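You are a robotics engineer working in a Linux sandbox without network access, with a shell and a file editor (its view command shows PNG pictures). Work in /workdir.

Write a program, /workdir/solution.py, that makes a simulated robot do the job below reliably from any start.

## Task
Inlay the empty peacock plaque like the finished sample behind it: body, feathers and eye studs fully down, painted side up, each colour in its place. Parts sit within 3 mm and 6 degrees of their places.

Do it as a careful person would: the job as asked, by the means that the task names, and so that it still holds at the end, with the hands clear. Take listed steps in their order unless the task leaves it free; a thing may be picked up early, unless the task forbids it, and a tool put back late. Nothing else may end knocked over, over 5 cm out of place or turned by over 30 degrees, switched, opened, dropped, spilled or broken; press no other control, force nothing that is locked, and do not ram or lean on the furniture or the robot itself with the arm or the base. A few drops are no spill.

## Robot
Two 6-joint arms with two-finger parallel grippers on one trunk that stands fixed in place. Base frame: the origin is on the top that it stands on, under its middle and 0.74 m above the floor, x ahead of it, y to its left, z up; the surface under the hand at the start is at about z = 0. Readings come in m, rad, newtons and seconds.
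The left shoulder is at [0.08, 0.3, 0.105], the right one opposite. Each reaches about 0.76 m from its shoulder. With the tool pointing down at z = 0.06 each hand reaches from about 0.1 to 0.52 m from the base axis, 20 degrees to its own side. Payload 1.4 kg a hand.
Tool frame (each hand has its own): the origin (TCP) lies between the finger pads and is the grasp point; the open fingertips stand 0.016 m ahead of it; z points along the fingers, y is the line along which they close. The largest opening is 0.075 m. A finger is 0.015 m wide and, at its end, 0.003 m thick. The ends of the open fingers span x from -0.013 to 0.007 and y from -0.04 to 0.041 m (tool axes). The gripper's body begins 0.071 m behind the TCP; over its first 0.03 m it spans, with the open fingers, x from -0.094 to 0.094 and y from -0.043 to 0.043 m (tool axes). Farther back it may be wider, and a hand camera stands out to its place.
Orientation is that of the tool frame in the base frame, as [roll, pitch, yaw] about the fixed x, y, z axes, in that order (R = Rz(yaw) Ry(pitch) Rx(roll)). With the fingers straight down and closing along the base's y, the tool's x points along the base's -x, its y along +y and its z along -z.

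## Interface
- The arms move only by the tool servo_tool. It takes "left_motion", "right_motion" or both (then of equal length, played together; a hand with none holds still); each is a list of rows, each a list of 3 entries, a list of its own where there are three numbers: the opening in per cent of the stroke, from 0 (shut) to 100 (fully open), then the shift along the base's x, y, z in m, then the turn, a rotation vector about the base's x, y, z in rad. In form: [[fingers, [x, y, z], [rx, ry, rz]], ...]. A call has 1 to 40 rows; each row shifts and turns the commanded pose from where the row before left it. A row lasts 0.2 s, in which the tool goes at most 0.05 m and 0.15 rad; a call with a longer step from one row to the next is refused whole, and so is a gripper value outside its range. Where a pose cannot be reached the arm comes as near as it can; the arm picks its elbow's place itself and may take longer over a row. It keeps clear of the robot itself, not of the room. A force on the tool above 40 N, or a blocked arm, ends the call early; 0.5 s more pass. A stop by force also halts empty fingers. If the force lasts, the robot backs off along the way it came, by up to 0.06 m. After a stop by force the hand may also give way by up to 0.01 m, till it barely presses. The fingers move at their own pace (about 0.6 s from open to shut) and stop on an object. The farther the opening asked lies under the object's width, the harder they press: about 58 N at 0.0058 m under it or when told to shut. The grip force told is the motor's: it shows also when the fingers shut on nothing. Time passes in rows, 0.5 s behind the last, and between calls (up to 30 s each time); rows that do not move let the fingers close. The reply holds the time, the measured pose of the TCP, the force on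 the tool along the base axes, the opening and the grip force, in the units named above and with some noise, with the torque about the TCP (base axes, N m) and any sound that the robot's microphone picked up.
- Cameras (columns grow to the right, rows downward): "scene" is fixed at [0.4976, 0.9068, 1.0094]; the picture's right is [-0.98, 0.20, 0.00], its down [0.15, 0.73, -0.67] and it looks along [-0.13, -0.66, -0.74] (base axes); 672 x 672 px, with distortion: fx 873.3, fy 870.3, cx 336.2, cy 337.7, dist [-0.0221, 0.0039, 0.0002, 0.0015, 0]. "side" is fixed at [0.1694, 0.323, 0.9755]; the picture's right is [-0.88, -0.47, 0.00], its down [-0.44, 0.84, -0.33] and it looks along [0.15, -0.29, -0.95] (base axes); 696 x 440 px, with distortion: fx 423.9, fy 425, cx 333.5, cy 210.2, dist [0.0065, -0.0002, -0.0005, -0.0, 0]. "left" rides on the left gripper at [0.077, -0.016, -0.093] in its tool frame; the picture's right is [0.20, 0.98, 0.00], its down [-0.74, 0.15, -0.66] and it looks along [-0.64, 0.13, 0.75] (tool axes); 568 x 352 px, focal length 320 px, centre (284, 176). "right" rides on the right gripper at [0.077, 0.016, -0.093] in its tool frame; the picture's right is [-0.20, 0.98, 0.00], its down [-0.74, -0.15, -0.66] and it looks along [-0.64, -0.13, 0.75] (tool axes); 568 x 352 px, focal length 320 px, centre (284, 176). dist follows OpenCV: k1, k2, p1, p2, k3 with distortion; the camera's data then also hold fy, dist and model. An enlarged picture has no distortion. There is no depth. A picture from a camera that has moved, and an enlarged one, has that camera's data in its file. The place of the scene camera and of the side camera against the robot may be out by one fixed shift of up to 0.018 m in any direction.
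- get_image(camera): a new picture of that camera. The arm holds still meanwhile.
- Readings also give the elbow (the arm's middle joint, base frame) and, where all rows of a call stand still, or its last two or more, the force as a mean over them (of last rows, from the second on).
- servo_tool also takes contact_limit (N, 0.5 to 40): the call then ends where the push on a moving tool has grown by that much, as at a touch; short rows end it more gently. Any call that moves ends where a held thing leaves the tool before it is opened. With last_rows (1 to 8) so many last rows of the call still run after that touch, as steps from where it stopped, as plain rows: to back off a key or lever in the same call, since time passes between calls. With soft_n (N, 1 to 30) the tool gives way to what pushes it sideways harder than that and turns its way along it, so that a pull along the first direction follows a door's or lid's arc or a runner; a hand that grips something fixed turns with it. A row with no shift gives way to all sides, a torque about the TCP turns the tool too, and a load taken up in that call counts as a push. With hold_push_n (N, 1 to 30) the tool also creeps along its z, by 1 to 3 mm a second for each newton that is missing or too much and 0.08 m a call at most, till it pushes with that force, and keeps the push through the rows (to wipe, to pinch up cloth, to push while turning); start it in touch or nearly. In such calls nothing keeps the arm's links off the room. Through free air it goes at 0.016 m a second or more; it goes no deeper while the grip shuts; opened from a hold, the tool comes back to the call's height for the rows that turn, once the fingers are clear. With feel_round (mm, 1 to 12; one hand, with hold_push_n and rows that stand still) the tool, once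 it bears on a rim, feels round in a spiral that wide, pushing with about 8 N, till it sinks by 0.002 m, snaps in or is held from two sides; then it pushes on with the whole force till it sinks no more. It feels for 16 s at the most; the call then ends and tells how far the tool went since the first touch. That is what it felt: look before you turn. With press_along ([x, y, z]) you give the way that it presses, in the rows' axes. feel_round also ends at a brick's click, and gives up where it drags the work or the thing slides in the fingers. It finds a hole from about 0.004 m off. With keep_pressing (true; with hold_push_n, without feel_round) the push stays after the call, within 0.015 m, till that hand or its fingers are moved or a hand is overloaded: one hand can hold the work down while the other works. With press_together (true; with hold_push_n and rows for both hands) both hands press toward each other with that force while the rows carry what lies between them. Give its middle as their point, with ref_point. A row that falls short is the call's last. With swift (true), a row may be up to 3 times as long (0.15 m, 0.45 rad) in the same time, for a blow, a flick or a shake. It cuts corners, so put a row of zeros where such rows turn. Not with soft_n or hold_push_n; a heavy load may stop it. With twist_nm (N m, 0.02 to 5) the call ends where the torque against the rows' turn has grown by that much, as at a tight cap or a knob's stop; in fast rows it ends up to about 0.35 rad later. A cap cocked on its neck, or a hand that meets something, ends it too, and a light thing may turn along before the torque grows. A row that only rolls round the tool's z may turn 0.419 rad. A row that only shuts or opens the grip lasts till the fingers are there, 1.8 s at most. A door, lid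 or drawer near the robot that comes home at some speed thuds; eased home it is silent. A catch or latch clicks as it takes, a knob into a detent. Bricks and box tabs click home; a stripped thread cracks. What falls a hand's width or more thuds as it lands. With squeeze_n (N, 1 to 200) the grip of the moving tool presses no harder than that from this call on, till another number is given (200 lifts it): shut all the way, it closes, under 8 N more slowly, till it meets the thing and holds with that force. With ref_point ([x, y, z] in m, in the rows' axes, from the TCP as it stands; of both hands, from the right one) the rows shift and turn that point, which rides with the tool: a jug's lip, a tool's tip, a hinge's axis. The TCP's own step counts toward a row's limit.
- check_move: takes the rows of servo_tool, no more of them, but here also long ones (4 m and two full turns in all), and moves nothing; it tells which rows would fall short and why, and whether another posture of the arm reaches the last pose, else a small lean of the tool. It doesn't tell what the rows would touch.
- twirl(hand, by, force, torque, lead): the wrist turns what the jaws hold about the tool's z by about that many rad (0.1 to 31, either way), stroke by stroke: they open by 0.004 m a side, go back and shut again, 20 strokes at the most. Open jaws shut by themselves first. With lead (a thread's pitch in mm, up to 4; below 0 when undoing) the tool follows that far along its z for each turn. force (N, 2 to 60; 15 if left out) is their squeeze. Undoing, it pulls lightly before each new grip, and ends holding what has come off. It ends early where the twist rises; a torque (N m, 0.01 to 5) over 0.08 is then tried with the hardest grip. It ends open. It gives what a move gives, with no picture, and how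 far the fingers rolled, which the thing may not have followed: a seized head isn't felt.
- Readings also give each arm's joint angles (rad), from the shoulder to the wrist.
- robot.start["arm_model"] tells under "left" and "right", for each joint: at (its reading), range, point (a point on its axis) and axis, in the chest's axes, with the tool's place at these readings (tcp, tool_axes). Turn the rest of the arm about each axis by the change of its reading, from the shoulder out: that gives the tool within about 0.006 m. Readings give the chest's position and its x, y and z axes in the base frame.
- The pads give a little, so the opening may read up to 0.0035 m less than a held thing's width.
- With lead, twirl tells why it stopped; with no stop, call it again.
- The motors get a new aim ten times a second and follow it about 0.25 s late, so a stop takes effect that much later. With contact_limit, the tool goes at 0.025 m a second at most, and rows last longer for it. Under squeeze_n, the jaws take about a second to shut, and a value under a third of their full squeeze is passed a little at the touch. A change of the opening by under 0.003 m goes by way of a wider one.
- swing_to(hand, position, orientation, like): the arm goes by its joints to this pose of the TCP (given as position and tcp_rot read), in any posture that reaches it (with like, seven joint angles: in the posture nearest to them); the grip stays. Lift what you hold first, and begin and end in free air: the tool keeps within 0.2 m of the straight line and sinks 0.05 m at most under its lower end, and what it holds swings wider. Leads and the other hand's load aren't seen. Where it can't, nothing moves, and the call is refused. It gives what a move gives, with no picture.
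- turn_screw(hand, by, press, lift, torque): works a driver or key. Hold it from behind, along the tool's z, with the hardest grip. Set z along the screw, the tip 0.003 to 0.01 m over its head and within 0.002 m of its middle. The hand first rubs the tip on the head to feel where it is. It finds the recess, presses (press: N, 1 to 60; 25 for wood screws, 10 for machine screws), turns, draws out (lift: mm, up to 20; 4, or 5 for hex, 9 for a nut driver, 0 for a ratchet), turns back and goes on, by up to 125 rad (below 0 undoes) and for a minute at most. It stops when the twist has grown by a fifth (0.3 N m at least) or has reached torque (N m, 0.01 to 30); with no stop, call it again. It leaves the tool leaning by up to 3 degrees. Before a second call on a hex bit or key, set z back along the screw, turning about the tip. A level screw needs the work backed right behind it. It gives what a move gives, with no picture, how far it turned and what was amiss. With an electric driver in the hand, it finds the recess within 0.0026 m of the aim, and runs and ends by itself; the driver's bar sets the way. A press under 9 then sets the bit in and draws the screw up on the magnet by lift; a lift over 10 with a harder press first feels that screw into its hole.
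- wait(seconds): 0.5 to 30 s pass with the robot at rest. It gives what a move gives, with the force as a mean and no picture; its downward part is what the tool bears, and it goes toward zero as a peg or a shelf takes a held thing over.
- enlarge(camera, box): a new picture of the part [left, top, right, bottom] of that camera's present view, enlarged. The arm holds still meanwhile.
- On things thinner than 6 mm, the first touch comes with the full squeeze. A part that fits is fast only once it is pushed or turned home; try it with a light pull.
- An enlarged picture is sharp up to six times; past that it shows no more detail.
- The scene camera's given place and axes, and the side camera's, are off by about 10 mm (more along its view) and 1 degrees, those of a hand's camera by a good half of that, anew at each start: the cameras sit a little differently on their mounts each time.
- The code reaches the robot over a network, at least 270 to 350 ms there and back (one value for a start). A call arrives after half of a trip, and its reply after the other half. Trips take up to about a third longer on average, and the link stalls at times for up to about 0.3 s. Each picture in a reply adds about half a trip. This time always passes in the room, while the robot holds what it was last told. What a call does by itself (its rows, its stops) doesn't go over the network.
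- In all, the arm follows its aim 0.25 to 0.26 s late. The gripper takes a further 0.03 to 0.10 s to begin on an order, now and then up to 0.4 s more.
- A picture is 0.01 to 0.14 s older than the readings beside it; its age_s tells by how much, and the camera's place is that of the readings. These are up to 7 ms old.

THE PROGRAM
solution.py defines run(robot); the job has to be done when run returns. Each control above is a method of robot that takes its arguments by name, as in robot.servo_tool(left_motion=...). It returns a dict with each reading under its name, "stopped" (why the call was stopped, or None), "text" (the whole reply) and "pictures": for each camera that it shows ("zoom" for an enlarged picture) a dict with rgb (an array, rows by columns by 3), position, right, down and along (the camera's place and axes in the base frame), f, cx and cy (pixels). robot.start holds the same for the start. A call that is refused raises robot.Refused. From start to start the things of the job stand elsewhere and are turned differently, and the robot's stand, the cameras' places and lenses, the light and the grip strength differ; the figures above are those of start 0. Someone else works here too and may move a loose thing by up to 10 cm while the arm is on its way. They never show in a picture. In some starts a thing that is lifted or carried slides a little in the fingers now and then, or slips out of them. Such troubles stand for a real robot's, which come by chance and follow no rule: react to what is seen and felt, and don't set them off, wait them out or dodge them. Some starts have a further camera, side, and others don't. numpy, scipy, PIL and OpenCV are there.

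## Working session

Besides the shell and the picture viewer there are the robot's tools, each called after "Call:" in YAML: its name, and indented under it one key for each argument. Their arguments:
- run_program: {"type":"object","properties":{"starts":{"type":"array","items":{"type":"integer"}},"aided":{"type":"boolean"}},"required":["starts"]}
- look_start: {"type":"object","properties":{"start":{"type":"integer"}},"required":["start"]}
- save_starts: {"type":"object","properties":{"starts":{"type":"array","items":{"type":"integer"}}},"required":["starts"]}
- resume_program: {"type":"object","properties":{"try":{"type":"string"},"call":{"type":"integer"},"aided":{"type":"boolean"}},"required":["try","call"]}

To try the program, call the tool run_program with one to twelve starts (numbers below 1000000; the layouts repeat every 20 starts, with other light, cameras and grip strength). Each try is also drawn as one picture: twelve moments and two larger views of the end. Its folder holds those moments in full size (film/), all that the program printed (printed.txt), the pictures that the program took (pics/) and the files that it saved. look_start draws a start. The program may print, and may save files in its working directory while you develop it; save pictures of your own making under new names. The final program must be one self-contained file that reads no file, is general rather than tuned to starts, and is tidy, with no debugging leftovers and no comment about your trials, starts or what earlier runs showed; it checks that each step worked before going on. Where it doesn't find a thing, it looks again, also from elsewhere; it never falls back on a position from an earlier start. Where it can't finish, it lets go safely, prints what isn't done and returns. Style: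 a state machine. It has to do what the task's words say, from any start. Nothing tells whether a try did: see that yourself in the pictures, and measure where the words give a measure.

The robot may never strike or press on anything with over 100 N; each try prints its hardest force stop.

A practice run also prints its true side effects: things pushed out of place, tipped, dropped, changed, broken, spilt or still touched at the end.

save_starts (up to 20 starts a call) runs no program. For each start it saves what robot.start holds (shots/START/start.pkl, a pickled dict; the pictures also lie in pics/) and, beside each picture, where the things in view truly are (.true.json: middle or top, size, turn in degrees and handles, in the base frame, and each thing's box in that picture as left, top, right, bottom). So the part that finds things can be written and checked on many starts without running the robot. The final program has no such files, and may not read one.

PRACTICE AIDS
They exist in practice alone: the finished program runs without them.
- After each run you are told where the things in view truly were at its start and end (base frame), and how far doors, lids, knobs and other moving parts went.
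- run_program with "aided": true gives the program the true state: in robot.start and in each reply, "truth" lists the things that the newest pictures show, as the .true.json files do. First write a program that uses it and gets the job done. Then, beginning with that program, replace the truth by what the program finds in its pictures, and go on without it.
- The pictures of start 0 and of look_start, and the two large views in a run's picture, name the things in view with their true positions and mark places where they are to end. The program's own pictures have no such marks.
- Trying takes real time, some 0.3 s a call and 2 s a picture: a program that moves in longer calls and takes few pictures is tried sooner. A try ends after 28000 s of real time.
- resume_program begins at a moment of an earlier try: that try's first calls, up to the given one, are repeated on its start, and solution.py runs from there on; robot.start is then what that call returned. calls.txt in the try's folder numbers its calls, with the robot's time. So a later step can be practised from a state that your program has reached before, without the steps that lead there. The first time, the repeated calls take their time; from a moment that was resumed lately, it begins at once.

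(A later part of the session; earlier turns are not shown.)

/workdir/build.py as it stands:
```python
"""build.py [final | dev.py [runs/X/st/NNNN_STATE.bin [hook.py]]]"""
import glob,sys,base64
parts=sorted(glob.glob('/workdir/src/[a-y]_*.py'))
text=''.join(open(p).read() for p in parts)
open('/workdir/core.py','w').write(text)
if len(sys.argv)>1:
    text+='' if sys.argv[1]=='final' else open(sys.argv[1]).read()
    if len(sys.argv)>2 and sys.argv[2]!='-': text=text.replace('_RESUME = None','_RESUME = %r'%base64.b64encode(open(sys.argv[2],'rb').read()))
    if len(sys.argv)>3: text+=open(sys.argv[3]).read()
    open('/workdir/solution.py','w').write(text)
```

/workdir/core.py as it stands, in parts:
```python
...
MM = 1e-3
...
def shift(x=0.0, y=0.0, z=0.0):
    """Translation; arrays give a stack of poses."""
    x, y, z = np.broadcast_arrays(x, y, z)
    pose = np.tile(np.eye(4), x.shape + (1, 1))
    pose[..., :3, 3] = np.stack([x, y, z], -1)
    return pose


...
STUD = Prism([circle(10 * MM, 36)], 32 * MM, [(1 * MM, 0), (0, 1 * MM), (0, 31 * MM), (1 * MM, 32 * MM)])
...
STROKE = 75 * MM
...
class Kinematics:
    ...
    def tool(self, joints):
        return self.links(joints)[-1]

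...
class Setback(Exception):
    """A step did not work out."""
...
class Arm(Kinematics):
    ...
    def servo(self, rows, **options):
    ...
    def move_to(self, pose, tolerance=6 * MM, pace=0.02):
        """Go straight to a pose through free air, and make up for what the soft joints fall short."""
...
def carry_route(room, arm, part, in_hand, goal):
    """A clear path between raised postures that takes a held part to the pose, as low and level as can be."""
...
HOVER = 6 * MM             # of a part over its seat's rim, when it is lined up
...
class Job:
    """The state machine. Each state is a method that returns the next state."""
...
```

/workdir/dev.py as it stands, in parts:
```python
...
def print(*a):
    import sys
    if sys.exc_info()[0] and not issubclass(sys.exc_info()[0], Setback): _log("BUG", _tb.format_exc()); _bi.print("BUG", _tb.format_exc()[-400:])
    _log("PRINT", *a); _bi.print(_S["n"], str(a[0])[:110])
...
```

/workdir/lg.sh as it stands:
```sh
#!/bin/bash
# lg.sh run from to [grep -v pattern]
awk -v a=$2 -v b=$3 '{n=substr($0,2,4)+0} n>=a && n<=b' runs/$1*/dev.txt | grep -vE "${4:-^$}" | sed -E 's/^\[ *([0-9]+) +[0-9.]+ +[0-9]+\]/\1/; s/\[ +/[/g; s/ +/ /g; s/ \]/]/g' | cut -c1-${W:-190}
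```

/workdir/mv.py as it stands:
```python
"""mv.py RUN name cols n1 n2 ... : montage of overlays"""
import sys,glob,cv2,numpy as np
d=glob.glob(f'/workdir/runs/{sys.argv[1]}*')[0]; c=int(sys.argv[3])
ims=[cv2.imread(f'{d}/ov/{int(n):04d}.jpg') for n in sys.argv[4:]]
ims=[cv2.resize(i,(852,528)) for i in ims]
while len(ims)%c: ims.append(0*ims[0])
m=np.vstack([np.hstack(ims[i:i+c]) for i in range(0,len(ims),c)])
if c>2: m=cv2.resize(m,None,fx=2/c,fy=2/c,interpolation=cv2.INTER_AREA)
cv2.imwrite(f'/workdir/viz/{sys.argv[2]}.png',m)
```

```bash
cd /workdir && python3 mv.py 025_start228 e1_f 2 142 144 158 259; W=200 ./lg.sh 025_start228 246 275 "det "
```

```text
246 servo l 6 g65 [-0.5 -0. 55.1] [-0. -0. -0.] -> [391.1 349. 79.2] F [-0.8 -0.3 -0.6] gap 49.1 
246 STATE CHOOSE missing {} known 14
246 STATE APPROACH feather 3 teal at [375. 362.5 0. 0. 0. 90.] seat left tilt 0 cost 0.1 goal [418.6 120.2 20. 0. 0. 17.5]
247 servo l 23 g75 [1.4 3.4 5.3] [-4.3 13.8 162.8] -> [393.6 351.5 87.3] F [-0.9 -0.8 -0.5] gap 56.2 
248 look l x1.0 q [16. 14. 7. -25. -1. 70.]
248 fit sight_loose teal [371.1 364.1 -1.7 1. 0.6 89.6] moved [0.2 0.1 -0.3 0.4 -0.1 -0.2] s0.86 n138
248 STATE GRIP 
249 servo l 10 g75 [-4.2 2.7 -39.9] [0.3 0.9 0.1] -> [389.5 354.7 47.9] F [-0.2 0.3 0.9] gap 56.2 
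250 servo l 5 g75 [0.1 -0.5 -20.6] [-0.4 -0.3 -0.3] -> [389.5 355.1 29.1] F [-0.6 -0.1 -0.3] gap 56.2 
251 servo l 7 g75 [0. 0. 0.] [-0. -0. -0.] -> [389.7 354.8 26.9] F [1.4 -0.4 0.] gap 56.2 
252 look l x1.0 q [17. 17. 17. -38. -1. 70.]
252 fit sight_loose teal [371. 363.1 -0.6 1.4 0.7 89.7] moved [-1. 0.1 1.2 0.3 -0.2 0.1] s0.81 n139
253 servo l 8 g75 [-0. -1.8 1.5] [0.2 0.5 0.1] -> [390.2 353.8 29.3] F [0.8 0.1 0.4] gap 56.2 
254 servo l 3 g0 [0. 0. 0.] [0. 0. 0.] -> [389.6 353.7 28.7] F [0.8 -0.8 0.6] gap 40.2 {'squeeze_n': 30.0} 
255 servo l 4 g0 [-0.2 -0. 20.1] [0. -0. 0.] -> [389.1 353.9 45.] F [0.9 -0.1 -1.4] gap 40.2 
255 STATE CARRY 
256 servo l 3 g0 [-0.3 -0.1 38.9] [0. -0. -0.] -> [387.4 353.3 83.3] F [-0.2 0.1 -1.9] gap 40.2 
257 servo l 14 g0 [37.3 -252.7 -1.3] [0.8 -2. -72.2] -> [427.6 102.8 88.3] F [-8.6 3.6 -2.8] gap 40.2 
258 servo l 10 g0 [-2.7 -2.2 -23.3] [0.4 0.6 -0.5] -> [422.9 99.1 62.8] F [-1.7 1.1 -0.4] gap 40.2 
258 STATE ALIGN 
259 look l x1.0 q [-25. 38. -23. -19. -1. 39.]
259 fit sight_held teal [417.4 119.2 33.8 1. -0.3 15.8] moved [0.2 0.8 -1. 0.6 -0.7 -1.1] s0.67 n101
259 fit sight_held teal [428.9 123. 35.3 5.6 -29.4 16.8] moved [-2.2 1.1 -3. 1. -1.4 0.3] s0.44 n72
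259 fit sight_held teal [418.8 120.1 32.3 1.8 -1.8 14.7] moved [-5.6 1.3 -2.6 0.9 12. -2.2] s0.69 n113
259 fit sight_held teal [418.3 119.9 32.7 1.7 -1.1 15.1] moved [1.3 1.2 -2.1 1.3 -1.7 -1.7] s0.73 n107
259 fit sight_held teal [416.1 118. 35.5 -1. 0.9 16.8] moved [5. 0. 1.6 -1.1 -13.5 -0.2] s0.82 n128
259 fit sight_held teal [416. 117.9 35.6 -1.1 1.1 16.9] moved [11. -0. 4. -1. -27.7 -0.4] s0.88 n138
259 fit sight_held teal [427.3 122.5 24.4 1.8 -10.8 16.1] moved [-6. 1. -6.6 -0.3 17.4 -0.5] s0.44 n78
259 fit sight_held teal [418.9 120.2 32.1 1.8 -1.9 14.8] moved [-4. 1.3 3.1 0.9 11.9 -2.1] s0.72 n114
259 fit sight_held teal [418.6 120.1 32.4 1.9 -1.4 14.8] moved [1.6 1.3 3.5 1.4 -2. -2.] s0.74 n111
259 fit sight_held teal [417.8 119.5 33.3 1.2 -0.6 15.5] moved [6.2 1. 5.8 1.1 -15.4 -1.3] s0.70 n102
259 fit sight_held teal [416.9 118.9 34.4 0.5 0.2 16.2] moved [9.8 0.6 8.8 0.5 -28.8 -0.7] s0.67 n99
259 fit sight_seat cream [308. 89.1 29.1 -0.4 0.1 0.9] moved [-2.5 3. 1.1 -0.4 0.1 -0.6] s0.88 n226
260 servo l 9 g0 [1. 3.2 -0.8] [0.8 -1. -0.] -> [424.9 102.3 61.1] F [-1.2 0.3 -1.] gap 40.2 rel [0.9 -0.4 13.1 -0.1 -0. -0.1] tips 10.1 
261 servo l 8 g0 [-0.8 0. 0.7] [0. 0. 0.1] -> [423.9 102.4 63.5] F [-2.7 0.5 -0.6] gap 40.2 rel [0.1 -0.1 15.5 -0.1 -0.1 -0.1] tips 10.1 
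262 look l x1.0 q [-25. 38. -22. -19. -0. 39.]
262 fit sight_held teal [417.5 121.6 36.6 -0.5 -0.4 16.7] moved [0.1 -0.1 -0. -0.3 -0.4 -0.] s0.82 n132
262 fit sight_seat cream [308.3 89.2 29.3 -0.4 0.1 0.9] moved [-2.3 3.1 1.3 -0.4 0.1 -0.5] s0.84 n219
263 servo l 8 g0 [0.3 0.1 -1.4] [0.2 0.6 0.1] -> [424. 101.8 61.8] F [-1.1 0.9 -0.1] gap 40.2 rel [-0.4 -0.6 13.7 0.1 0. 0.1] tips 10.0 
263 STATE INSERT 
264 servo l 4 g0 [0.3 0.6 -5.7] [-0. -0.1 -0.1] -> [423.9 102.2 54.9] F [3. -1. 0.3] gap 40.2 rel [-0.4 -0.1 6.8 0.1 0. 0.1] tips 10.0 
265 servo l 8 g0 [0.3 0.2 -4.8] [-0. -0.1 -0.1] -> [425.6 101.6 54.8] F [1.8 -1.2 2.4] gap 40.2 rel [1.2 -1.3 6.6 -0.2 -0.2 0.1] tips 10.0 
266 servo l 35 g0 [-1.2 0.5 -1.4] [0.4 0.6 0.1] -> [423.1 102.9 51.3] F [-2.7 2.3 -0.6] gap 40.2 rel [-1.2 0.8 3.3 0.1 0.3 -0.] tips 10.0 
267 servo l 17 g0 [-1.1 0.5 -6.8] [0. 0.3 -0.] -> [422.7 102.9 46.9] F [-2.2 1.9 -0.1] gap 40.2 rel [-1.7 1. -1. 0.2 0.5 0.1] tips 10.0 
267 STATE RELEASE 
268 servo l 1 g0 [0.2 -0.6 2.9] [-0.3 -0.2 0.1] -> [423.3 102.6 47.3] F [2.8 -0.7 1.8] gap 40.2 
269 servo l 3 g64 [0. 0. 0.] [0. 0. 0.] -> [423.1 102.4 47.2] F [2.2 -1.6 1.1] gap 48.4 {'squeeze_n': 30.0} 
270 servo l 6 g64 [-0.5 0.2 55.] [0. -0. -0.] -> [421.3 104. 99.9] F [-1.2 1.3 -0.7] gap 48.4 
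270 STATE CHECK 
271 look l x1.0 q [-24. 38. -31. -10. -0. 39.]
271 fit sight_seat cream [307.6 89.2 29.5 -0.3 0. 1.1] moved [-2.9 3.1 1.5 -0.3 0. -0.4] s0.84 n307
271 seated feather [0.9 0.7 -2.5 2.7 0. -0.8] True s0.96 n124
271 STATE CHOOSE missing {} known 14
271 STATE APPROACH feather 4 green at [269.8 -196.8 -2.5 -0.6 -0.3 -94.4] seat right tilt 10 cost 1.4 goal [420.2 57.8 20. 0. 0. -14.5]
272 servo l 12 g64 [-162.1 321. 218.3] [17.9 -39.5 21.3] -> [259.7 421.3 317.9] F [0.9 0.1 2.9] gap 48.4 
273 servo r 18 g75 [33.6 239.8 -232.8] [-21.2 54.4 113.4] -> [274. -191.2 83.3] F [0.3 -0.6 0.2] gap 55.8 
274 look r x1.0 q [40. 6. 20. -19. -8. 42.]
274 fit sight_loose green [269.8 -195.6 -2.8 0.6 0.3 -95.] moved [-0.3 0.2 -0.7 0.2 0.5 0.1] s0.81 n179
274 STATE GRIP 
275 servo r 9 g75 [-1.2 -7.2 -37.1] [0.8 -0.4 0.3] -> [273. -197.5 43.7] F [-0.6 1.3 0.4] gap 55.8 
```

View /workdir/viz/e1_f.png

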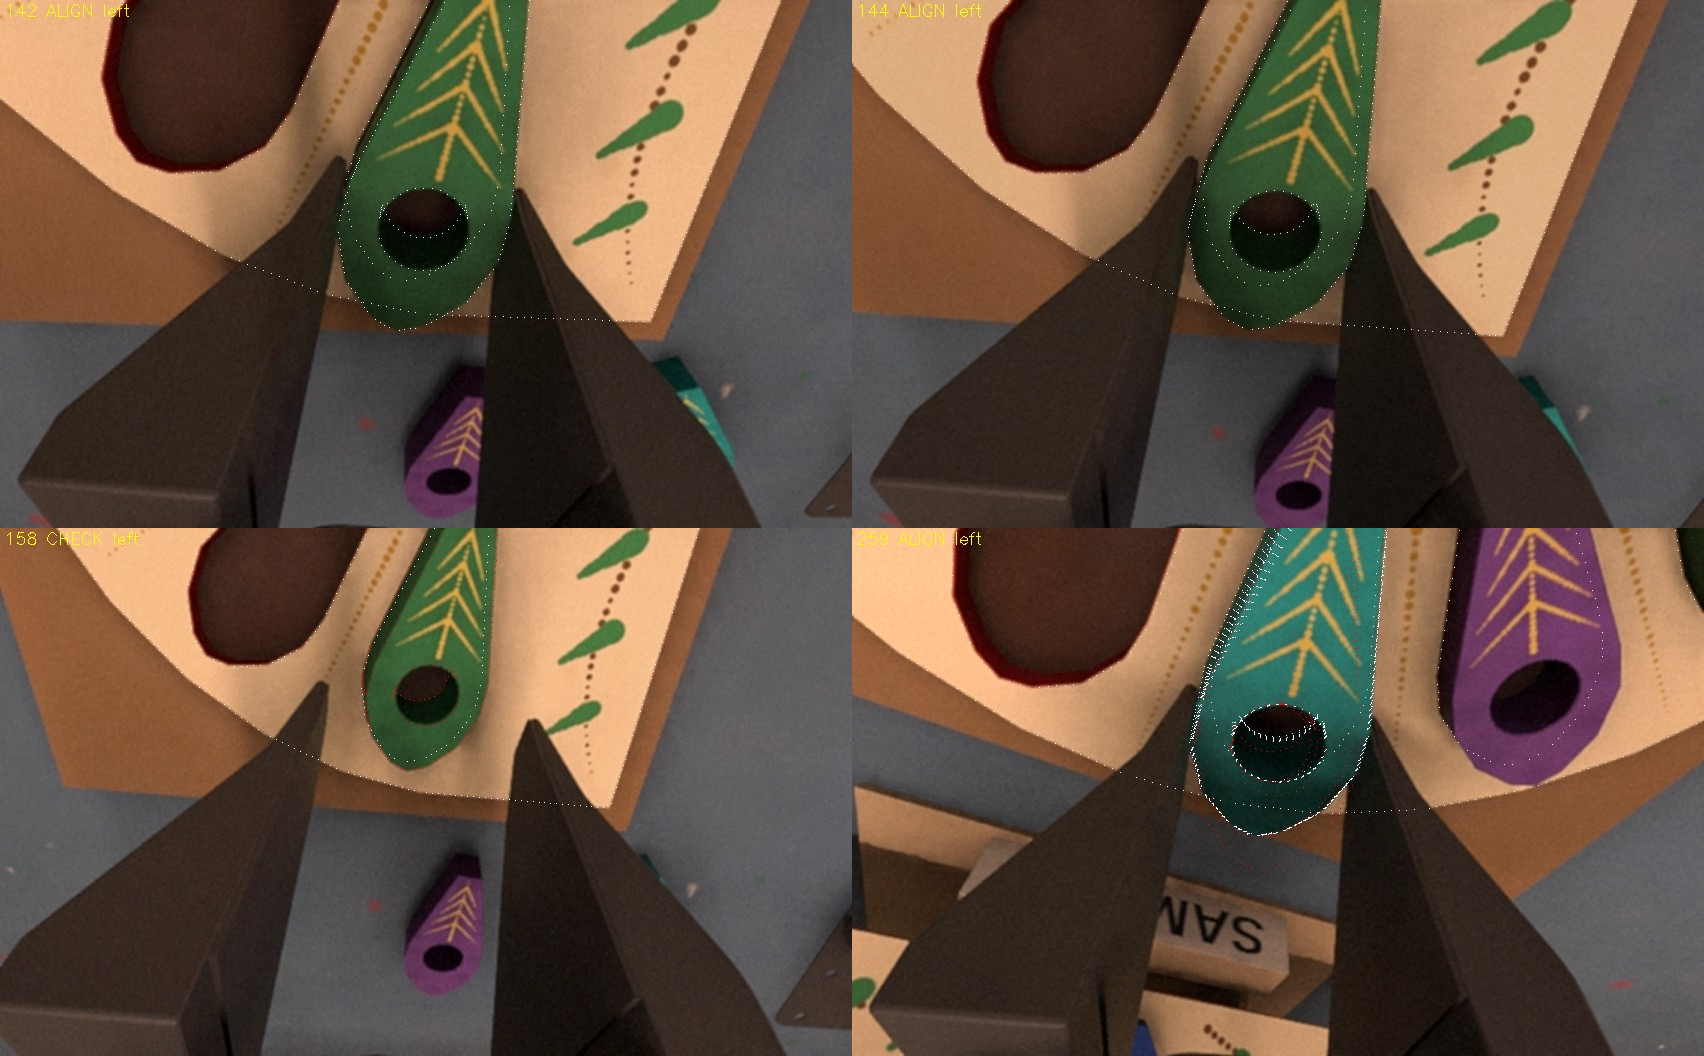

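```bash
cd /workdir && cat src/c_vision.py
```

```text
# --------------------------------------------------------------------------------- vision

# Hue range in degrees, saturation range and least brightness of each paint, after white balance.
PAINTS = {
    "green": (88, 150, 0.33, 1.1, 0.04), "teal": (153, 193, 0.48, 1.1, 0.04),
    "blue": (214, 242, 0.50, 1.1, 0.04), "purple": (250, 328, 0.28, 1.1, 0.04),
    "pink": (332, 362, 0.36, 0.78, 0.08), "orange": (12, 31, 0.68, 1.1, 0.08),
    "yellow": (35, 58, 0.62, 1.1, 0.08), "cream": (29, 62, 0.14, 0.46, 0.33),
    "table": (178, 222, 0.06, 0.46, 0.08), "dark": (-60, 420, -0.1, 1.1, -0.1),
}
FEATHER_PAINTS = ("green", "teal", "purple")
STUD_PAINTS = ("pink", "orange", "yellow")
SHAPE_OF = {"blue": BODY, **dict.fromkeys(FEATHER_PAINTS, FEATHER), **dict.fromkeys(STUD_PAINTS, STUD)}
CREAM, GREY = np.array([1.11, 1.0, 0.81]), np.array([1.05, 1.0, 0.94])     # tints of the plaque and the fingers
CLIPPED = 250
GAMMA = 2.2
PICTURE, FOCAL = np.array([568, 352]), 320.0     # of a hand camera, in pixels


def sample(image, pixels, beyond=0.0):
    """Interpolated values of an image at pixel positions."""
    count = pixels.size // 2
    table = np.zeros((count // 256 + 1, 256, 2), np.float32)
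    table.reshape(-1, 2)[:count] = pixels.reshape(-1, 2)
    values = cv2.remap(image, table, None, cv2.INTER_LINEAR, borderValue=(beyond,) * 3)
    return values.reshape((-1,) + image.shape[2:])[:count].reshape(pixels.shape[:-1] + image.shape[2:])


class View:
    """A hand camera's picture, placed by the arm's present calibration."""

    def __init__(self, arm, picture, gap):
        self.arm, self.gap = arm, gap
        self.rgb = np.asarray(picture["rgb"])
        self.size = np.array(self.rgb.shape[1::-1])
        self.focal = picture["f"]
        self.middle = np.array([picture["cx"], picture["cy"]]) - 0.5
        told = shift(*picture["position"])
        told[:3, :3] = np.c_[picture["right"], picture["down"], picture["along"]]
        self.reading = arm.joints(pose_of(vector_of(told)) @ inv(arm.told_mount))
        self.scale = self.focal / FOCAL
        self.robot = np.zeros((0, 4))
        self.refresh()

    def refresh(self):
        """Take up a changed calibration."""
        self.tool = self.arm.tool(self.reading + self.arm.offsets)
        self.place(self.tool @ self.arm.mount)
        self.paints = {}
        for name in ("hsv", "light", "blocked"):
            self.__dict__.pop(name, None)

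    def place(self, pose):
        self.pose, self.from_base, self.eye = pose, inv(pose), pose[:3, 3]

    def project(self, points):
        local = apply(self.from_base, points)
        pixels = local[..., :2] / np.maximum(local[..., 2:], 5 * MM) * self.focal + self.middle
        return np.clip(pixels, -8000, 8000)

    def relative(self, fit):
        return replace(fit, pose=self.from_base @ fit.pose)

    def point_at(self, pixel, z):
        """Where the ray through a pixel meets the level z, or None."""
        ray = self.pose[:3, :3] @ [*(pixel - self.middle) / self.focal, 1]
        return self.eye + ray * (z - self.eye[2]) / ray[2] if ray[2] < -0.15 else None

    @cached_property
    def light(self):
        return cv2.GaussianBlur(np.float32(self.rgb / 255) ** GAMMA, (0, 0), 0.8)

    @cached_property
    def hsv(self):
        """The balanced colours; overexposed pixels are taken to be at least as warm as the plaque."""
        balanced = self.rgb * np.float32(self.arm.white / 255)
        red, green, blue = np.moveaxis(balanced, -1, 0)
        np.maximum(red, CREAM[0] * green, out=red, where=self.rgb[..., 0] > CLIPPED, casting="unsafe")
        np.minimum(blue, CREAM[2] * green, out=blue, where=self.rgb[..., :2].min(2) > CLIPPED, casting="unsafe")
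        return cv2.cvtColor(cv2.GaussianBlur(balanced, (0, 0), 0.8), cv2.COLOR_RGB2HSV)

    def tints(self, mask):
        """The colours of the well exposed pixels in a mask, relative to their green."""
        pixels = self.rgb[(mask > 0.5) & (self.rgb.max(2) <= CLIPPED)] + 0.5
        return pixels / pixels[:, 1:2]

    def paint(self, name):
        """How surely each pixel shows the paint, from 0 to 1."""
        if name not in self.paints:
            hue, saturation, value = np.moveaxis(self.hsv, -1, 0)
            first, last, pale, deep, dim = PAINTS[name]
            off = np.abs((hue - (first + last) / 2 + 180) % 360 - 180) - (last - first) / 2
            sure = (ramp(off, 3, -3) * ramp(saturation, pale - 0.05, pale + 0.05)
                    * ramp(saturation, deep + 0.05, deep - 0.05) * ramp(value, dim - 0.02, dim + 0.02))
            self.paints[name] = np.float32(sure * ramp(value, 0.42, 0.32) if name == "dark" else sure)
        return self.paints[name]

    def finger_mask(self):
        mask = np.zeros(self.rgb.shape[:2], np.float32)
        for rings in finger_rings(self.gap):
            pixels = np.int32(self.project(apply(self.tool, rings)))
            for pair in zip(pixels, pixels[1:]):
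                cv2.fillConvexPoly(mask, cv2.convexHull(np.vstack(pair)), 1)
        return mask

    @cached_property
    def blocked(self):
        """1 where the fingers or the arms may be in the way."""
        mask = self.finger_mask()
        for ball in self.robot:
            depth = apply(self.from_base, ball[:3])[2]
            if depth > ball[3]:
                radius = 1.2 * self.focal * ball[3] / depth
                cv2.circle(mask, tuple(map(int, self.project(ball[:3]))), int(radius), 1, -1)
        width = 2 * int(self.scale * (2 if self.arm.calibrated else 24)) + 1
        return cv2.dilate(mask, cv2.getStructuringElement(cv2.MORPH_ELLIPSE, (width, width)))

    def sees(self, points):
        return sample(self.blocked, self.project(points), 1.0) < 0.5

    def silhouette(self, shape, pose, border):
        """A prism's silhouette as a small mask, and the pixel at which the mask begins."""
        pixels = np.clip(self.project(apply(pose, shape.corners)), -self.size, 2 * self.size)
        corner = np.floor(pixels.min(0)) - border
        mask = np.zeros(np.int32(pixels.max(0) - corner + border + 1)[::-1], np.uint8)
        fine = lambda points: np.int32((self.project(apply(pose, points)) - corner) * 16)
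        for z in (0, shape.height):
            cv2.fillPoly(mask, [fine(at_height(loop, z)) for loop in shape.loops], 1, shift=4)
        for face in fine(shape.faces):
            cv2.fillConvexPoly(mask, face, 1, shift=4)
        return mask, corner


def hidden(view, points, others, margin):
    """Which points the other shapes, given with their poses, screen from the camera."""
    screened = np.zeros(len(points), bool)
    for shape, pose in others:
        screened |= shape.hides(apply(inv(pose), points), apply(inv(pose), view.eye), margin)
    return screened


def unhidden(view, points, others, margin):
    return points[~hidden(view, points, others, margin)]


@dataclass
class Fit:
    """A fitted pose, its covariance in its own axes, and how well the edges bear it out."""

    pose: np.ndarray
    covariance: np.ndarray
    support: float
    count: int

    @property
    def good(self):
        return self.support > 0.55 and self.count >= 25


def find_edges(view, shape, paint, pose, others, reach):
    """Search across the shape's visible edges, reach pixels either way, for their places in the view.

    A wide search goes by the paint's border, a narrow one by the sharpest change of colour.
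    Returns the model points, the pixels found, the normals and which searches succeeded.
    """
    points, tangents, outward, outline = shape.edges(apply(inv(pose), view.eye))
    world = apply(pose, points)
    keep = view.sees(world) & (outline | (reach <= 4))
    keep[keep] = ~hidden(view, world[keep], others, 1.2 * MM)
    points, world, outline = points[keep], world[keep], outline[keep]
    if not len(points):
        return points, np.zeros((0, 2)), np.zeros((0, 2)), np.zeros(0, bool)
    pixels = view.project(world)
    along = unit(view.project(apply(pose, points + 0.1 * MM * tangents[keep])) - pixels)
    normals = np.c_[along[:, 1], -along[:, 0]]
    normals *= np.where(((view.project(apply(pose, points + 0.1 * MM * outward[keep])) - pixels)
                         * normals).sum(1) < 0, -1, 1)[:, None]
    step, band = (reach / 12, 4) if reach > 4 else (0.5, 5)
    offsets = np.arange(-round(reach / step) - band, round(reach / step) + band + 1) * step
    lines = pixels[:, None] + offsets[:, None] * normals[:, None]
    total = np.cumsum(sample(view.paint(paint), lines), 1)
    inner = (total[:, band:-band] - total[:, :-2 * band]) / band
    if reach > 4:
        strength, least = inner - (total[:, 2 * band:] - total[:, band:-band]) / band, 0.35
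    else:
        light = sum(sample(view.light, lines + k * along[:, None]) for k in (-1.5, 0, 1.5)) / 3
        change = light[:, band + 1:-band + 1] - light[:, band - 1:-band - 1]
        change /= GAMMA * (light.mean(1, keepdims=True) + 0.002) ** (1 - 1 / GAMMA)
        strength, least = norm(change, axis=-1), 0.012
    offsets = offsets[band:-band]
    favour = np.exp(-0.5 * (offsets / reach) ** 2) * (1 if reach > 4 else 0.3 + inner)
    best = np.clip((strength * favour).argmax(1), 1, len(offsets) - 2)
    rows = np.arange(len(best))
    before, peak, after = (strength[rows, best + k] for k in (-1, 0, 1))
    nudge = np.clip(0.5 * (before - after) / np.minimum(before - 2 * peak + after, -1e-6), -1, 1)
    found = pixels + (offsets[best] + step * (nudge + 0.5 * (reach > 4)))[:, None] * normals
    valid = (peak > least) & (sample(view.blocked, found, 1.0) < 0.5)
    if reach <= 4:
        within = found[:, None] - np.array([1.2, 2.7, 4 * view.scale])[:, None] * normals[:, None]
        valid &= sample(view.paint(paint), within).max(1) > 0.2
    return points, found, normals, valid


def fit_pose(views, shape, paint, pose, spread, others=(), reach=20, attached=()):
    """Fit a shape's pose to its edges in the views.

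    spread is the uncertainty of the given pose along and about its own axes, others are the
    shapes and poses that may hide it, and reach is how many plain pixels it may be off.
    attached holds the shape, paint, pose and others of each further thing that moves with it.
    """
    start, prior = pose, np.diag(np.asarray(spread, float) ** -2)
    pieces = [(shape, paint, pose, others), *attached]
    widest = reach * max(view.scale for view in views)
    reaches = [r for r in widest * 0.72 ** np.arange(12) if r > 4.5] + [4, 4, 3, 2.5]
    for reach in reaches:
        edges = []
        for view, (shape, paint, origin, others) in product(views, pieces):
            place = inv(start) @ origin
            points, *rest = find_edges(view, shape, paint, pose @ place, others, reach)
            edges.append((view, apply(place, points), *rest))
        for _ in range(3):
            information, misses = prior.copy(), []
            pull = prior @ vector_of(inv(start) @ pose)
            for view, points, found, normals, valid in edges:
                points, found, normals = points[valid], found[valid], normals[valid]
                to_camera = view.from_base @ pose
                local = apply(to_camera, points)
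                depth = np.maximum(local[:, 2:], 5 * MM)
                miss = ((local[:, :2] / depth * view.focal + view.middle - found) * normals).sum(1)
                slope = np.c_[normals, -(normals * local[:, :2] / depth).sum(1)] * view.focal / depth
                slope = slope @ to_camera[:3, :3]
                jacobian = np.c_[slope, np.cross(points, slope)]
                width = 0.25 * reach
                weight = 1 / (1 + (miss / width) ** 2) / (2 * width) ** 2
                information += jacobian.T @ (jacobian * weight[:, None])
                pull += jacobian.T @ (weight * miss)
                misses.append(miss)
            pose = pose @ pose_of(-np.linalg.solve(information, pull))
    count = int((np.abs(np.concatenate(misses)) < 1.3).sum())
    return Fit(pose, inv(information), count / max(1, sum(len(points) for _, points, *_ in edges)), count)
```

```bash
cd /workdir && cat src/d_finding.py | sed -n 95,300p; cat > hook_drop.py <<'E'

_rng = None
_carry = Job.carry
_drops = [0]
def _dropping_carry(self):
    global _rng
    if _rng is None:
        _rng = np.random.default_rng(int(abs(self.plaque[0, 3] + self.plaque[1, 3]) * 1e6))
    arm, transfer = self.arm, self.transfer
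    chance = 0.45 if self.part.shape is STUD else 0.2
    if transfer.kind != "seat" or _drops[0] >= 4 or _rng.random() > chance:
        return _carry(self)
    _drops[0] += 1
    hover = shift(0, 0, HOVER + 3 * MM + self.seat.depth) @ transfer.goal
    path = carry_route(self.room, arm, self.part, self.in_hand, hover)
    arm.move_to(arm.tool(path[0]))
    rows = arm.rows(path[1:], 0.025, 0.1)
    k = int(_rng.uniform(0.05, 0.95) * len(rows))
    rows = rows[:k + 3][:40]
    for row in rows[-3:]:
        row[0] = min(100, 100 * (arm.gap + 6 * MM) / STROKE)
    arm.servo(rows)
    print("TEST DROP", self.part.paint, (arm.pose @ self.in_hand)[:3, 3].round(3))
    raise Setback("test drop")
Job.carry = _dropping_carry
E
python3 build.py dev.py - hook_drop.py
```

```text
    spread = np.tile(np.concatenate(spread), len(arms))
    scales = [whitening(fit.covariance, 0.6 * MM, 0.15 * DEG) for _, fit in sightings]

    def adopt(values):
        for arm, own in zip(arms, values[3:].reshape(-1, 12)):
            arm.offsets, arm.mount = own[:6], arm.told_mount @ pose_of(own[6:])
        return plaque @ shift(*values[:2]) @ turn("z", values[2])

    def errors(values):
        place = adopt(values)
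        seen = [scale @ vector_of(inv(view.arm.tool(view.reading + view.arm.offsets) @ view.arm.mount @ fit.pose) @ place)
                for (view, fit), scale in zip(sightings, scales)]
        held = [whitening(fit.covariance, 0.4 * MM, 0.3 * DEG) @ vector_of(inv(arm.mount @ fit.pose))
                for arm, fit in fingers.items()]
        return np.concatenate(seen + held + [values[3:] / spread])

    result = least_squares(errors, np.zeros(3 + len(spread)), loss="soft_l1", f_scale=2, x_scale=0.01)
    misses = errors(result.x)[:6 * len(sightings)].reshape(-1, 6)
    return adopt(result.x), norm(misses, axis=1)


def inlay_of(plaque):
    """Shapes and poses of all parts of a finished plaque."""
    seats = plaque @ FEATHER_SEATS
    return [(BODY, plaque @ BODY_SEAT)] + [(shape, seat) for shape in (FEATHER, STUD) for seat in seats]


def find_sample(view, plaque):
    """Fit the finished plaque that leans on its stand behind the empty one."""
    guesses = []
    for behind, swivel in zip(*grid(np.arange(0.2, 0.36, 0.025), np.array([-12, 0, 12]) * DEG)):
        frame = plaque @ shift(behind, 0.04) @ turn("z", swivel) @ SAMPLE_STANCE
        plan = plan_view(view, 2 * view.paint("cream") - 1, frame, 0.3, 4 * MM)
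        score, pose = match_outline(plan, PLAQUE_LOOPS, 4 * MM, 12 * MM, [0.0])
        guesses.append((score, frame @ pose))
    guesses.sort(key=lambda guess: -guess[0])
    fits = [fit_pose([view], PLAQUE, "cream", pose, [0.02] * 3 + [8 * DEG] * 3, inlay_of(pose), 14)
            for _, pose in guesses[:3]]
    return max(fits, key=lambda fit: fit.count)


def paint_share(view, paint, points):
    """How much of the points that the view sees shows the paint, and how many those are."""
    seen = view.sees(points)
    return float(sample(view.paint(paint), view.project(points))[seen].sum() / max(1, seen.sum())), int(seen.sum())


def read_sample(view, pose):
    """Votes for the paint of the feather and of the stud in each of the sample's seats."""
    inlay = inlay_of(pose)
    votes = np.zeros((2, len(FEATHER_SEATS), 3))
    for kind, (shape, paints) in enumerate([(FEATHER, FEATHER_PAINTS), (STUD, STUD_PAINTS)]):
        for index, seat in enumerate(pose @ FEATHER_SEATS):
            points = unhidden(view, apply(seat, TOP_SPOTS[shape]), [(s, p) for s, p in inlay if s is STUD], 0)
            for choice, paint in enumerate(paints):
                share, count = paint_share(view, paint, points)
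                votes[kind, index, choice] = share * count / len(TOP_SPOTS[shape])
    return votes


def guess_poses(view, shape, paint, pixel, rests):
    """The resting poses whose silhouettes best match the paint around a pixel, best first."""
    evidence = (2 * view.paint(paint) - 1) * (1 - view.blocked)
    brush = np.ones((2 * int(2 * view.scale) + 3,) * 2, np.uint8)
    guesses = []
    for rest in rests:
        middle = apply(rest, shape.centre)
        place = view.point_at(pixel, middle[2])
        if place is None:
            continue
        mask, corner = view.silhouette(shape, shift(*(place - middle)) @ rest, len(brush))
        template = np.float32(2.0 * mask - cv2.dilate(mask, brush))
        slack = max(4, min(mask.shape) // 3)
        x, y = np.meshgrid(*(np.arange(-slack, size + slack) for size in mask.shape[::-1]))
        scores = cv2.matchTemplate(sample(evidence, np.stack([x, y], -1) + corner), template, cv2.TM_CCORR)
        _, score, _, best = cv2.minMaxLoc(scores)
        place = view.point_at(pixel + np.array(best) - slack, middle[2])
        if place is not None:
            guesses.append((score / np.abs(template).sum(), shift(*(place - middle)) @ rest))
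    return sorted(guesses, key=lambda guess: -guess[0])


def resting_spread(shape, pose, slide, spin, askew=False):
    """Uncertainty, in its own axes, of a part that lies on the table, or askew on other things."""
    upright = np.abs(pose[2, :3]) > 0.7
    turns = np.where(upright | askew, spin, 0.6 * DEG)
    if shape is STUD:
        turns[2] = 0.01 * DEG
    return np.concatenate([np.where(upright & (not askew), 1.5 * MM, slide), turns])


def blobs(mask):
    """Areas and middles of the patches in a mask."""
    closed = cv2.morphologyEx(np.uint8(mask), cv2.MORPH_CLOSE, np.ones((3, 3)))
    _, _, stats, centres = cv2.connectedComponentsWithStats(closed)
    return [(area, pixel) for area, pixel in zip(stats[1:, cv2.CC_STAT_AREA], centres[1:]) if area >= 60]


def fit_blob(view, paint, area, pixel, others, level, askew):
    """Rated candidates for a part that shows as this patch of paint and rests about at that level."""
    shape = SHAPE_OF[paint]
    place = view.point_at(pixel, level + shape.height / 2)
    if place is None or not in_good_sight(view, place):
        return []
    size = area * (apply(view.from_base, place)[2] / view.focal) ** 2 / (2 * shape.radius * shape.height)
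    around = [(other, pose) for other, pose in others
              if askew or other is not shape or norm(apply(pose, shape.centre) - place) > 0.6 * shape.radius + 0.01]
    if not 0.2 < size < 4 or hidden(view, place[None], around, 0)[0]:
        return []
    rests = np.concatenate([RESTS[shape], STUD_LEANS]) if askew and shape is STUD else RESTS[shape]
    guesses = guess_poses(view, shape, paint, pixel, shift(0, 0, level) @ rests)
    poses = [pose for rank, (score, pose) in enumerate(guesses)
             if rank < 3 and score > max(0.25, guesses[0][0] - 0.1) or shape is STUD and lean(pose) < 0.1]
    rated = []
    for pose in poses:
        spread = resting_spread(shape, pose, 6 * MM, 12 * DEG, askew)
        fit = fit_pose([view], shape, paint, pose, spread, around, 12 if askew else 6)
        share = agreement(view, shape, paint, fit.pose, around) if fit.good else 0
        if share > 0.55:
            pose, eye = with_eye_on_top(view, paint, fit.pose)
            rating = share * fit.support + 0.8 * (eye is True) + 0.2 * (lean(pose) < 0.1)
            rated.append((rating, Part(paint, pose, rating * fit.count, askew, eye is not None)))
    return rated


def detect_parts(view, paint, others):
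    """The parts of one paint that lie in view on the table."""
    rated = [fit_blob(view, paint, area, pixel, others, 0.0, False)
             for area, pixel in blobs(view.paint(paint) * (1 - view.blocked) > 0.5)]
    return [max(tries, key=lambda pair: pair[0])[1] for tries in rated if tries]


def detect_strays(view, paint, others, known, jig):
    """Parts of one paint that lie on or against the jig, other than those at the known poses."""
    shape = SHAPE_OF[paint]
    mask = np.uint8(view.paint(paint) * (1 - view.blocked) > 0.5)
    for pose in known:
        cv2.fillConvexPoly(mask, cv2.convexHull(np.int32(view.project(apply(pose, 1.1 * shape.corners)))), 0)
    parts = []
    for area, pixel in blobs(mask):
        place = view.point_at(pixel, PLAQUE_TOP)
        if place is not None and JIG.outside(apply(inv(jig), place)) < 0.04:
            tries = [pair for level in (0.008, JIG.height, PLAQUE_TOP, PLAQUE_TOP + 0.012)
                     for pair in fit_blob(view, paint, area, pixel, others, level, True)]
            parts += [max(tries, key=lambda pair: pair[0])[1]] if tries else []
    return parts


def with_eye_on_top(view, paint, pose):
    """A stud's pose, turned end for end if its dot says so, and whether the visible end has the dot.

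    The latter is None where the view cannot tell, and for other parts.
    """
    if SHAPE_OF[paint] is not STUD:
        return pose, None
    facing = unit(view.eye - apply(pose, STUD.centre)) @ pose[:3, 2]
    near, far = (pose, pose @ END_FOR_END) if facing > 0 else (pose @ END_FOR_END, pose)
    dot, ring = apply(near, at_height(circle(1.5 * MM, 6), STUD.height + 0.5 * MM)), apply(near, TOP_SPOTS[STUD])
    share, count = paint_share(view, paint, ring)
    if abs(facing) < 0.3 or count < 6 or share < 0.4 or not view.sees(dot).all():
        return pose, None
    colours = [np.float32(sample(view.rgb, view.project(points[view.sees(points)]))).mean(0) for points in (dot, ring)]
    bluer = np.subtract(*[(blue - red) / (blue + red + 1) for red, _, blue in colours])
    return (near, True) if bluer > 0.3 else (far, False) if bluer < 0.1 else (pose, None)


def fit_in_seat(view, part, seat, depth, others):
    """The best fit of a part in or on the seat at this pose, and whether it lies fully down; or None."""
    base = at_height(part.shape.loops[0], 0)
    rated = []
    for pose, reach in [(seat, 6), (part.pose, 12), (seat @ shift(0, 0, depth / 2), 12), (seat @ shift(0, 0, depth), 18)]:
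        fit = fit_pose([view], part.shape, part.paint, pose, SEATED_SPREAD * reach / 6, others, reach)
        misses = apply(inv(seat) @ fit.pose, base) - base
        down = misses[:, 2].max() < 5 * MM
        if fit.good and not (down and norm(misses[:, :2], axis=1).max() > 3 * MM):
            rated.append((fit.support * fit.count * (1.15 if down else 1), fit, down))
    return max(rated, key=lambda entry: entry[0])[1:] if rated else None


def is_gone(view, part, others):
    """Whether the view shows the part's place well, and none of its paint there."""
    points = part.middle + np.array(grid(*[[-0.012, 0, 0.012]] * 2, [0, part.shape.height / 2])).T
    share, count = paint_share(view, part.paint, unhidden(view, points, others, 2 * MM))
    return in_good_sight(view, part.middle) and count == len(points) and share < 0.06


def agreement(view, shape, paint, pose, others=()):
    """Share of the silhouette that shows the paint, less the share of its surroundings that does."""
    width = 2 * int(2 * view.scale) + 3
    mask, corner = view.silhouette(shape, pose, width)
    shares = []
    for zone in (cv2.erode(mask, np.ones((3, 3))), cv2.dilate(mask, np.ones((width, width))) - cv2.dilate(mask, np.ones((3, 3)))):
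        pixels = np.argwhere(zone)[::3, ::-1] + corner
        rays = unit(np.c_[(pixels - view.middle) / view.focal, np.ones(len(pixels))])
        points = apply(view.pose, rays * norm(apply(pose, shape.centre) - view.eye))
        shares.append(paint_share(view, paint, unhidden(view, points, others, 1 * MM))[0])
    return shares[0] - shares[1]


def in_good_sight(view, place):
    distance = norm(view.eye - place)
    return 0 < place[0] < 0.72 and abs(place[1]) < 0.62 and distance < min(0.5, (view.eye[2] - place[2]) / 0.3)
```

Call:
run_program:
  starts: [232,236,238,214]

```text
start 232: the program ran to its end; ended at 1380 s after 623 calls; force stops 0; side effects: none; picture: runs/026_start232/film.png
truly, at the start (base frame, m): peacock body middle [0.46, -0.172, 0.01], turned -108.0 degrees; tail feather middle [0.524, 0.384, 0.01], turned -86.0 degrees; eye stud middle [0.601, -0.143, 0.016], turned -87.0 degrees; tail feather middle [0.357, -0.172, 0.01], turned 178.0 degrees; eye stud middle [0.286, -0.251, 0.016], turned -112.0 degrees; tail feather middle [0.186, 0.339, 0.01], turned 31.0 degrees; eye stud middle [0.361, -0.255, 0.016], turned -57.0 degrees; tail feather middle [0.267, -0.174, 0.01], turned -149.0 degrees; eye stud middle [0.52, -0.334, 0.016], turned -126.0 degrees; tail feather middle [0.434, 0.36, 0.01], turned -9.0 degrees; eye stud middle [0.274, -0.338, 0.016], turned -59.0 degrees; tail feather middle [0.33, 0.361, 0.01], turned -12.0 degrees; eye stud middle [0.435, -0.261, 0.016], turned -122.0 degrees; lotus petal middle [0.293, 0.499, 0.053], turned -90.0 degrees; empty peacock plaque middle [0.364, 0.08, 0.02], turned -90.0 degrees; plaque jig middle [0.364, 0.08, 0.009], turned -90.0 degrees
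truly, at the end (base frame, m): peacock body middle [0.311, 0.08, 0.03], turned -90.0 degrees; tail feather middle [0.335, 0.179, 0.03], turned -10.0 degrees; eye stud middle [0.394, -0.004, 0.036], turned 45.0 degrees; tail feather middle [0.335, -0.018, 0.03], turned -170.0 degrees; eye stud middle [0.427, 0.049, 0.036], turned 39.0 degrees; tail feather middle [0.414, 0.109, 0.03], turned -74.0 degrees; eye stud middle [0.336, -0.03, 0.036], turned -33.0 degrees; tail feather middle [0.415, 0.052, 0.03], turned -105.0 degrees; eye stud middle [0.393, 0.165, 0.036], turned -19.0 degrees; tail feather middle [0.385, 0.006, 0.03], turned -137.0 degrees; eye stud middle [0.337, 0.191, 0.036], turned -119.0 degrees; tail feather middle [0.385, 0.156, 0.03], turned -43.0 degrees; eye stud middle [0.426, 0.112, 0.036], turned -77.0 degrees; lotus petal middle [0.293, 0.499, 0.053], turned -90.0 degrees; lotus petal middle [0.293, 0.575, 0.053], turned -90.0 degrees; lotus petal middle [0.413, 0.533, 0.053], turned -90.0 degrees
186 grip: the left arm fell short of a pose
265 TEST DROP
265 carry: test drop
305 TEST DROP
305 carry: test drop
340 TEST DROP
340 carry: test drop
531 TEST DROP
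531 carry: test drop
calls 623 sim 1379.6 real 1309

start 236: the program ran to its end; ended at 1220 s after 524 calls; force stops 0; side effects: none; picture: runs/026_start236/film.png
truly, at the start (base frame, m): peacock body middle [0.596, -0.144, 0.01], turned -120.0 degrees; tail feather middle [0.476, 0.326, 0.01], turned -14.0 degrees; eye stud middle [0.493, -0.264, 0.016], turned -158.0 degrees; tail feather middle [0.342, -0.24, 0.01], turned -167.0 degrees; eye stud middle [0.256, -0.232, 0.016], turned -37.0 degrees; tail feather middle [0.177, 0.26, 0.01], turned -154.0 degrees; eye stud middle [0.504, -0.2, 0.016], turned 126.0 degrees; tail feather middle [0.144, -0.151, 0.01], turned -176.0 degrees; eye stud middle [0.399, -0.308, 0.016], turned 84.0 degrees; tail feather middle [0.397, 0.298, 0.01], turned -2.0 degrees; eye stud middle [0.296, -0.358, 0.016], turned -104.0 degrees; tail feather middle [0.283, 0.315, 0.01], turned 3.0 degrees; eye stud middle [0.486, -0.311, 0.016], turned -92.0 degrees; lotus petal middle [0.293, 0.449, 0.053], turned -90.0 degrees; lotus petal middle [0.413, 0.483, 0.053], turned -90.0 degrees; petal rack middle [0.347, 0.525, 0.014], turned -90.0 degrees
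truly, at the end (base frame, m): peacock body middle [0.31, 0.03, 0.03], turned -90.0 degrees; tail feather middle [0.334, 0.129, 0.03], turned -10.0 degrees; eye stud middle [0.336, 0.142, 0.036], turned -107.0 degrees; tail feather middle [0.333, -0.069, 0.03], turned -170.0 degrees; eye stud middle [0.425, -0.002, 0.036], turned -163.0 degrees; tail feather middle [0.412, 0.058, 0.03], turned -74.0 degrees; eye stud middle [0.425, 0.062, 0.036], turned 158.0 degrees; tail feather middle [0.413, 0.002, 0.03], turned -106.0 degrees; eye stud middle [0.392, 0.113, 0.036], turned -153.0 degrees; tail feather middle [0.383, -0.045, 0.03], turned -138.0 degrees; eye stud middle [0.392, -0.054, 0.036], turned 46.0 degrees; tail feather middle [0.383, 0.105, 0.03], turned -42.0 degrees; eye stud middle [0.334, -0.081, 0.036], turned 27.0 degrees; lotus petal middle [0.293, 0.449, 0.053], turned -90.0 degrees; lotus petal middle [0.413, 0.483, 0.053], turned -90.0 degrees; lotus petal middle [0.293, 0.601, 0.053], turned -90.0 degrees
88 TEST DROP
88 carry: test drop
104 TEST DROP
104 carry: test drop
395 TEST DROP
395 carry: test drop
408 TEST DROP
408 carry: test drop
calls 524 sim 1220.1 real 1191

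start 238: the program ran to its end; ended at 2478 s after 1008 calls; force stops 0; side effects: none; picture: runs/026_start238/film.png
truly, at the start (base frame, m): peacock body middle [0.522, -0.243, 0.01], turned -87.0 degrees; tail feather middle [0.489, 0.243, 0.01], turned -11.0 degrees; eye stud middle [0.525, -0.37, 0.016], turned -115.0 degrees; tail feather middle [0.408, -0.276, 0.01], turned -179.0 degrees; eye stud middle [0.263, -0.442, 0.016], turned -100.0 degrees; tail feather middle [0.142, 0.17, 0.01], turned 18.0 degrees; eye stud middle [0.461, -0.335, 0.016], turned -71.0 degrees; tail feather middle [0.313, -0.313, 0.01], turned -175.0 degrees; eye stud middle [0.472, -0.424, 0.016], turned -77.0 degrees; tail feather middle [0.415, 0.284, 0.01], turned -12.0 degrees; eye stud middle [0.344, -0.426, 0.016], turned -113.0 degrees; tail feather middle [0.275, 0.273, 0.01], turned 8.0 degrees; eye stud middle [0.402, -0.389, 0.016], turned 153.0 degrees; lotus petal middle [0.413, 0.433, 0.053], turned -90.0 degrees; lotus petal middle [0.293, 0.399, 0.053], turned -90.0 degrees; petal rack middle [0.347, 0.475, 0.014], turned -90.0 degrees
truly, at the end (base frame, m): peacock body middle [0.311, -0.02, 0.03], turned -90.0 degrees; tail feather middle [0.334, 0.079, 0.03], turned -10.0 degrees; eye stud middle [0.568, -0.119, 0.014], turned -86.0 degrees; tail feather middle [0.335, -0.118, 0.03], turned -170.0 degrees; eye stud middle [0.425, -0.05, 0.036], turned 147.0 degrees; tail feather middle [0.413, 0.009, 0.03], turned -74.0 degrees; eye stud middle [0.425, 0.013, 0.036], turned -70.0 degrees; tail feather middle [0.413, -0.047, 0.03], turned -107.0 degrees; eye stud middle [0.393, 0.065, 0.036], turned -43.0 degrees; tail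 feather middle [0.385, -0.094, 0.03], turned -138.0 degrees; eye stud middle [0.035, -0.391, 0.01], turned 68.0 degrees; tail feather middle [0.384, 0.056, 0.03], turned -41.0 degrees; eye stud middle [0.336, -0.13, 0.036], turned -166.0 degrees; lotus petal middle [0.293, 0.399, 0.053], turned -90.0 degrees; lotus petal middle [0.293, 0.475, 0.053], turned -90.0 degrees; lotus petal middle [0.293, 0.551, 0.053], turned -90.0 degrees
108 the teal part is not where it was
286 TEST DROP
286 carry: test drop
303 TEST DROP
303 carry: test drop
496 TEST DROP
496 carry: test drop
561 TEST DROP
561 carry: test drop
670 choose: no way is found to take the orange part
698 choose: no way is found to take the orange part
703 choose: no way is found to take the orange part
707 choose: no way is found to take the orange part
743 choose: no way is found to take the orange part
779 choose: no way is found to take the orange part
782 choose: no way is found to take the orange part
823 choose: no way is found to take the orange part
846 choose: no way is found to take the orange part
849 choose: no way is found to take the orange part
856 choose: no way is found to take the orange part
863 choose: no way is found to take the orange part
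866 choose: no way is found to take the orange part
869 choose: no way is found to take the orange part
909 choose: no way is found to take the orange part
944 choose: no way is found to take the orange part
957 choose: no way is found to take the orange part
1007 not done: the orange part for stud 1
1007 not done: the orange part for stud 5
calls 1008 sim 2477.8 real 2391

start 214: the program ran to its end; ended at 1738 s after 764 calls; force stops 0; side effects: none; picture: runs/026_start214/film.png
truly, at the start (base frame, m): peacock body middle [0.421, -0.257, 0.01], turned -166.0 degrees; tail feather middle [0.57, 0.153, 0.01], turned -54.0 degrees; eye stud middle [0.494, -0.354, 0.016], turned -120.0 degrees; tail feather middle [0.35, -0.309, 0.01], turned -178.0 degrees; eye stud middle [0.209, -0.369, 0.016], turned -114.0 degrees; tail feather middle [0.245, 0.285, 0.01], turned 154.0 degrees; eye stud middle [0.488, -0.297, 0.016], turned -120.0 degrees; tail feather middle [0.135, -0.188, 0.01], turned -167.0 degrees; eye stud middle [0.473, -0.462, 0.016], turned -96.0 degrees; tail feather middle [0.465, 0.257, 0.01], turned -13.0 degrees; eye stud middle [0.348, -0.424, 0.016], turned 141.0 degrees; tail feather middle [0.334, 0.25, 0.01], turned 21.0 degrees; eye stud middle [0.278, -0.309, 0.016], turned -82.0 degrees; lotus petal middle [0.413, 0.433, 0.053], turned -90.0 degrees; lotus petal middle [0.293, 0.399, 0.053], turned -90.0 degrees; petal rack middle [0.347, 0.475, 0.014], turned -90.0 degrees
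truly, at the end (base frame, m): peacock body middle [0.31, -0.019, 0.03], turned -90.0 degrees; tail feather middle [0.334, 0.08, 0.03], turned -10.0 degrees; eye stud middle [0.393, -0.103, 0.036], turned 167.0 degrees; tail feather middle [0.335, -0.118, 0.03], turned -170.0 degrees; eye stud middle [0.427, -0.051, 0.036], turned 177.0 degrees; tail feather middle [0.414, 0.009, 0.03], turned -75.0 degrees; eye stud middle [0.337, -0.131, 0.036], turned -32.0 degrees; tail feather middle [0.414, -0.047, 0.03], turned -106.0 degrees; eye stud middle [0.392, 0.065, 0.036], turned -114.0 degrees; tail feather middle [0.384, -0.094, 0.03], turned -138.0 degrees; eye stud middle [0.336, 0.093, 0.036], turned 116.0 degrees; tail feather middle [0.384, 0.056, 0.03], turned -42.0 degrees; eye stud middle [0.425, 0.012, 0.036], turned -155.0 degrees; lotus petal middle [0.293, 0.399, 0.053], turned -90.0 degrees; lotus petal middle [0.293, 0.475, 0.053], turned -90.0 degrees; lotus petal middle [0.293, 0.551, 0.053], turned -90.0 degrees
318 TEST DROP
318 carry: test drop
335 TEST DROP
335 carry: test drop
371 TEST DROP
371 carry: test drop
458 TEST DROP
458 carry: test drop
481 grip: the stud is the other way up
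calls 764 sim 1737.5 real 1654
```

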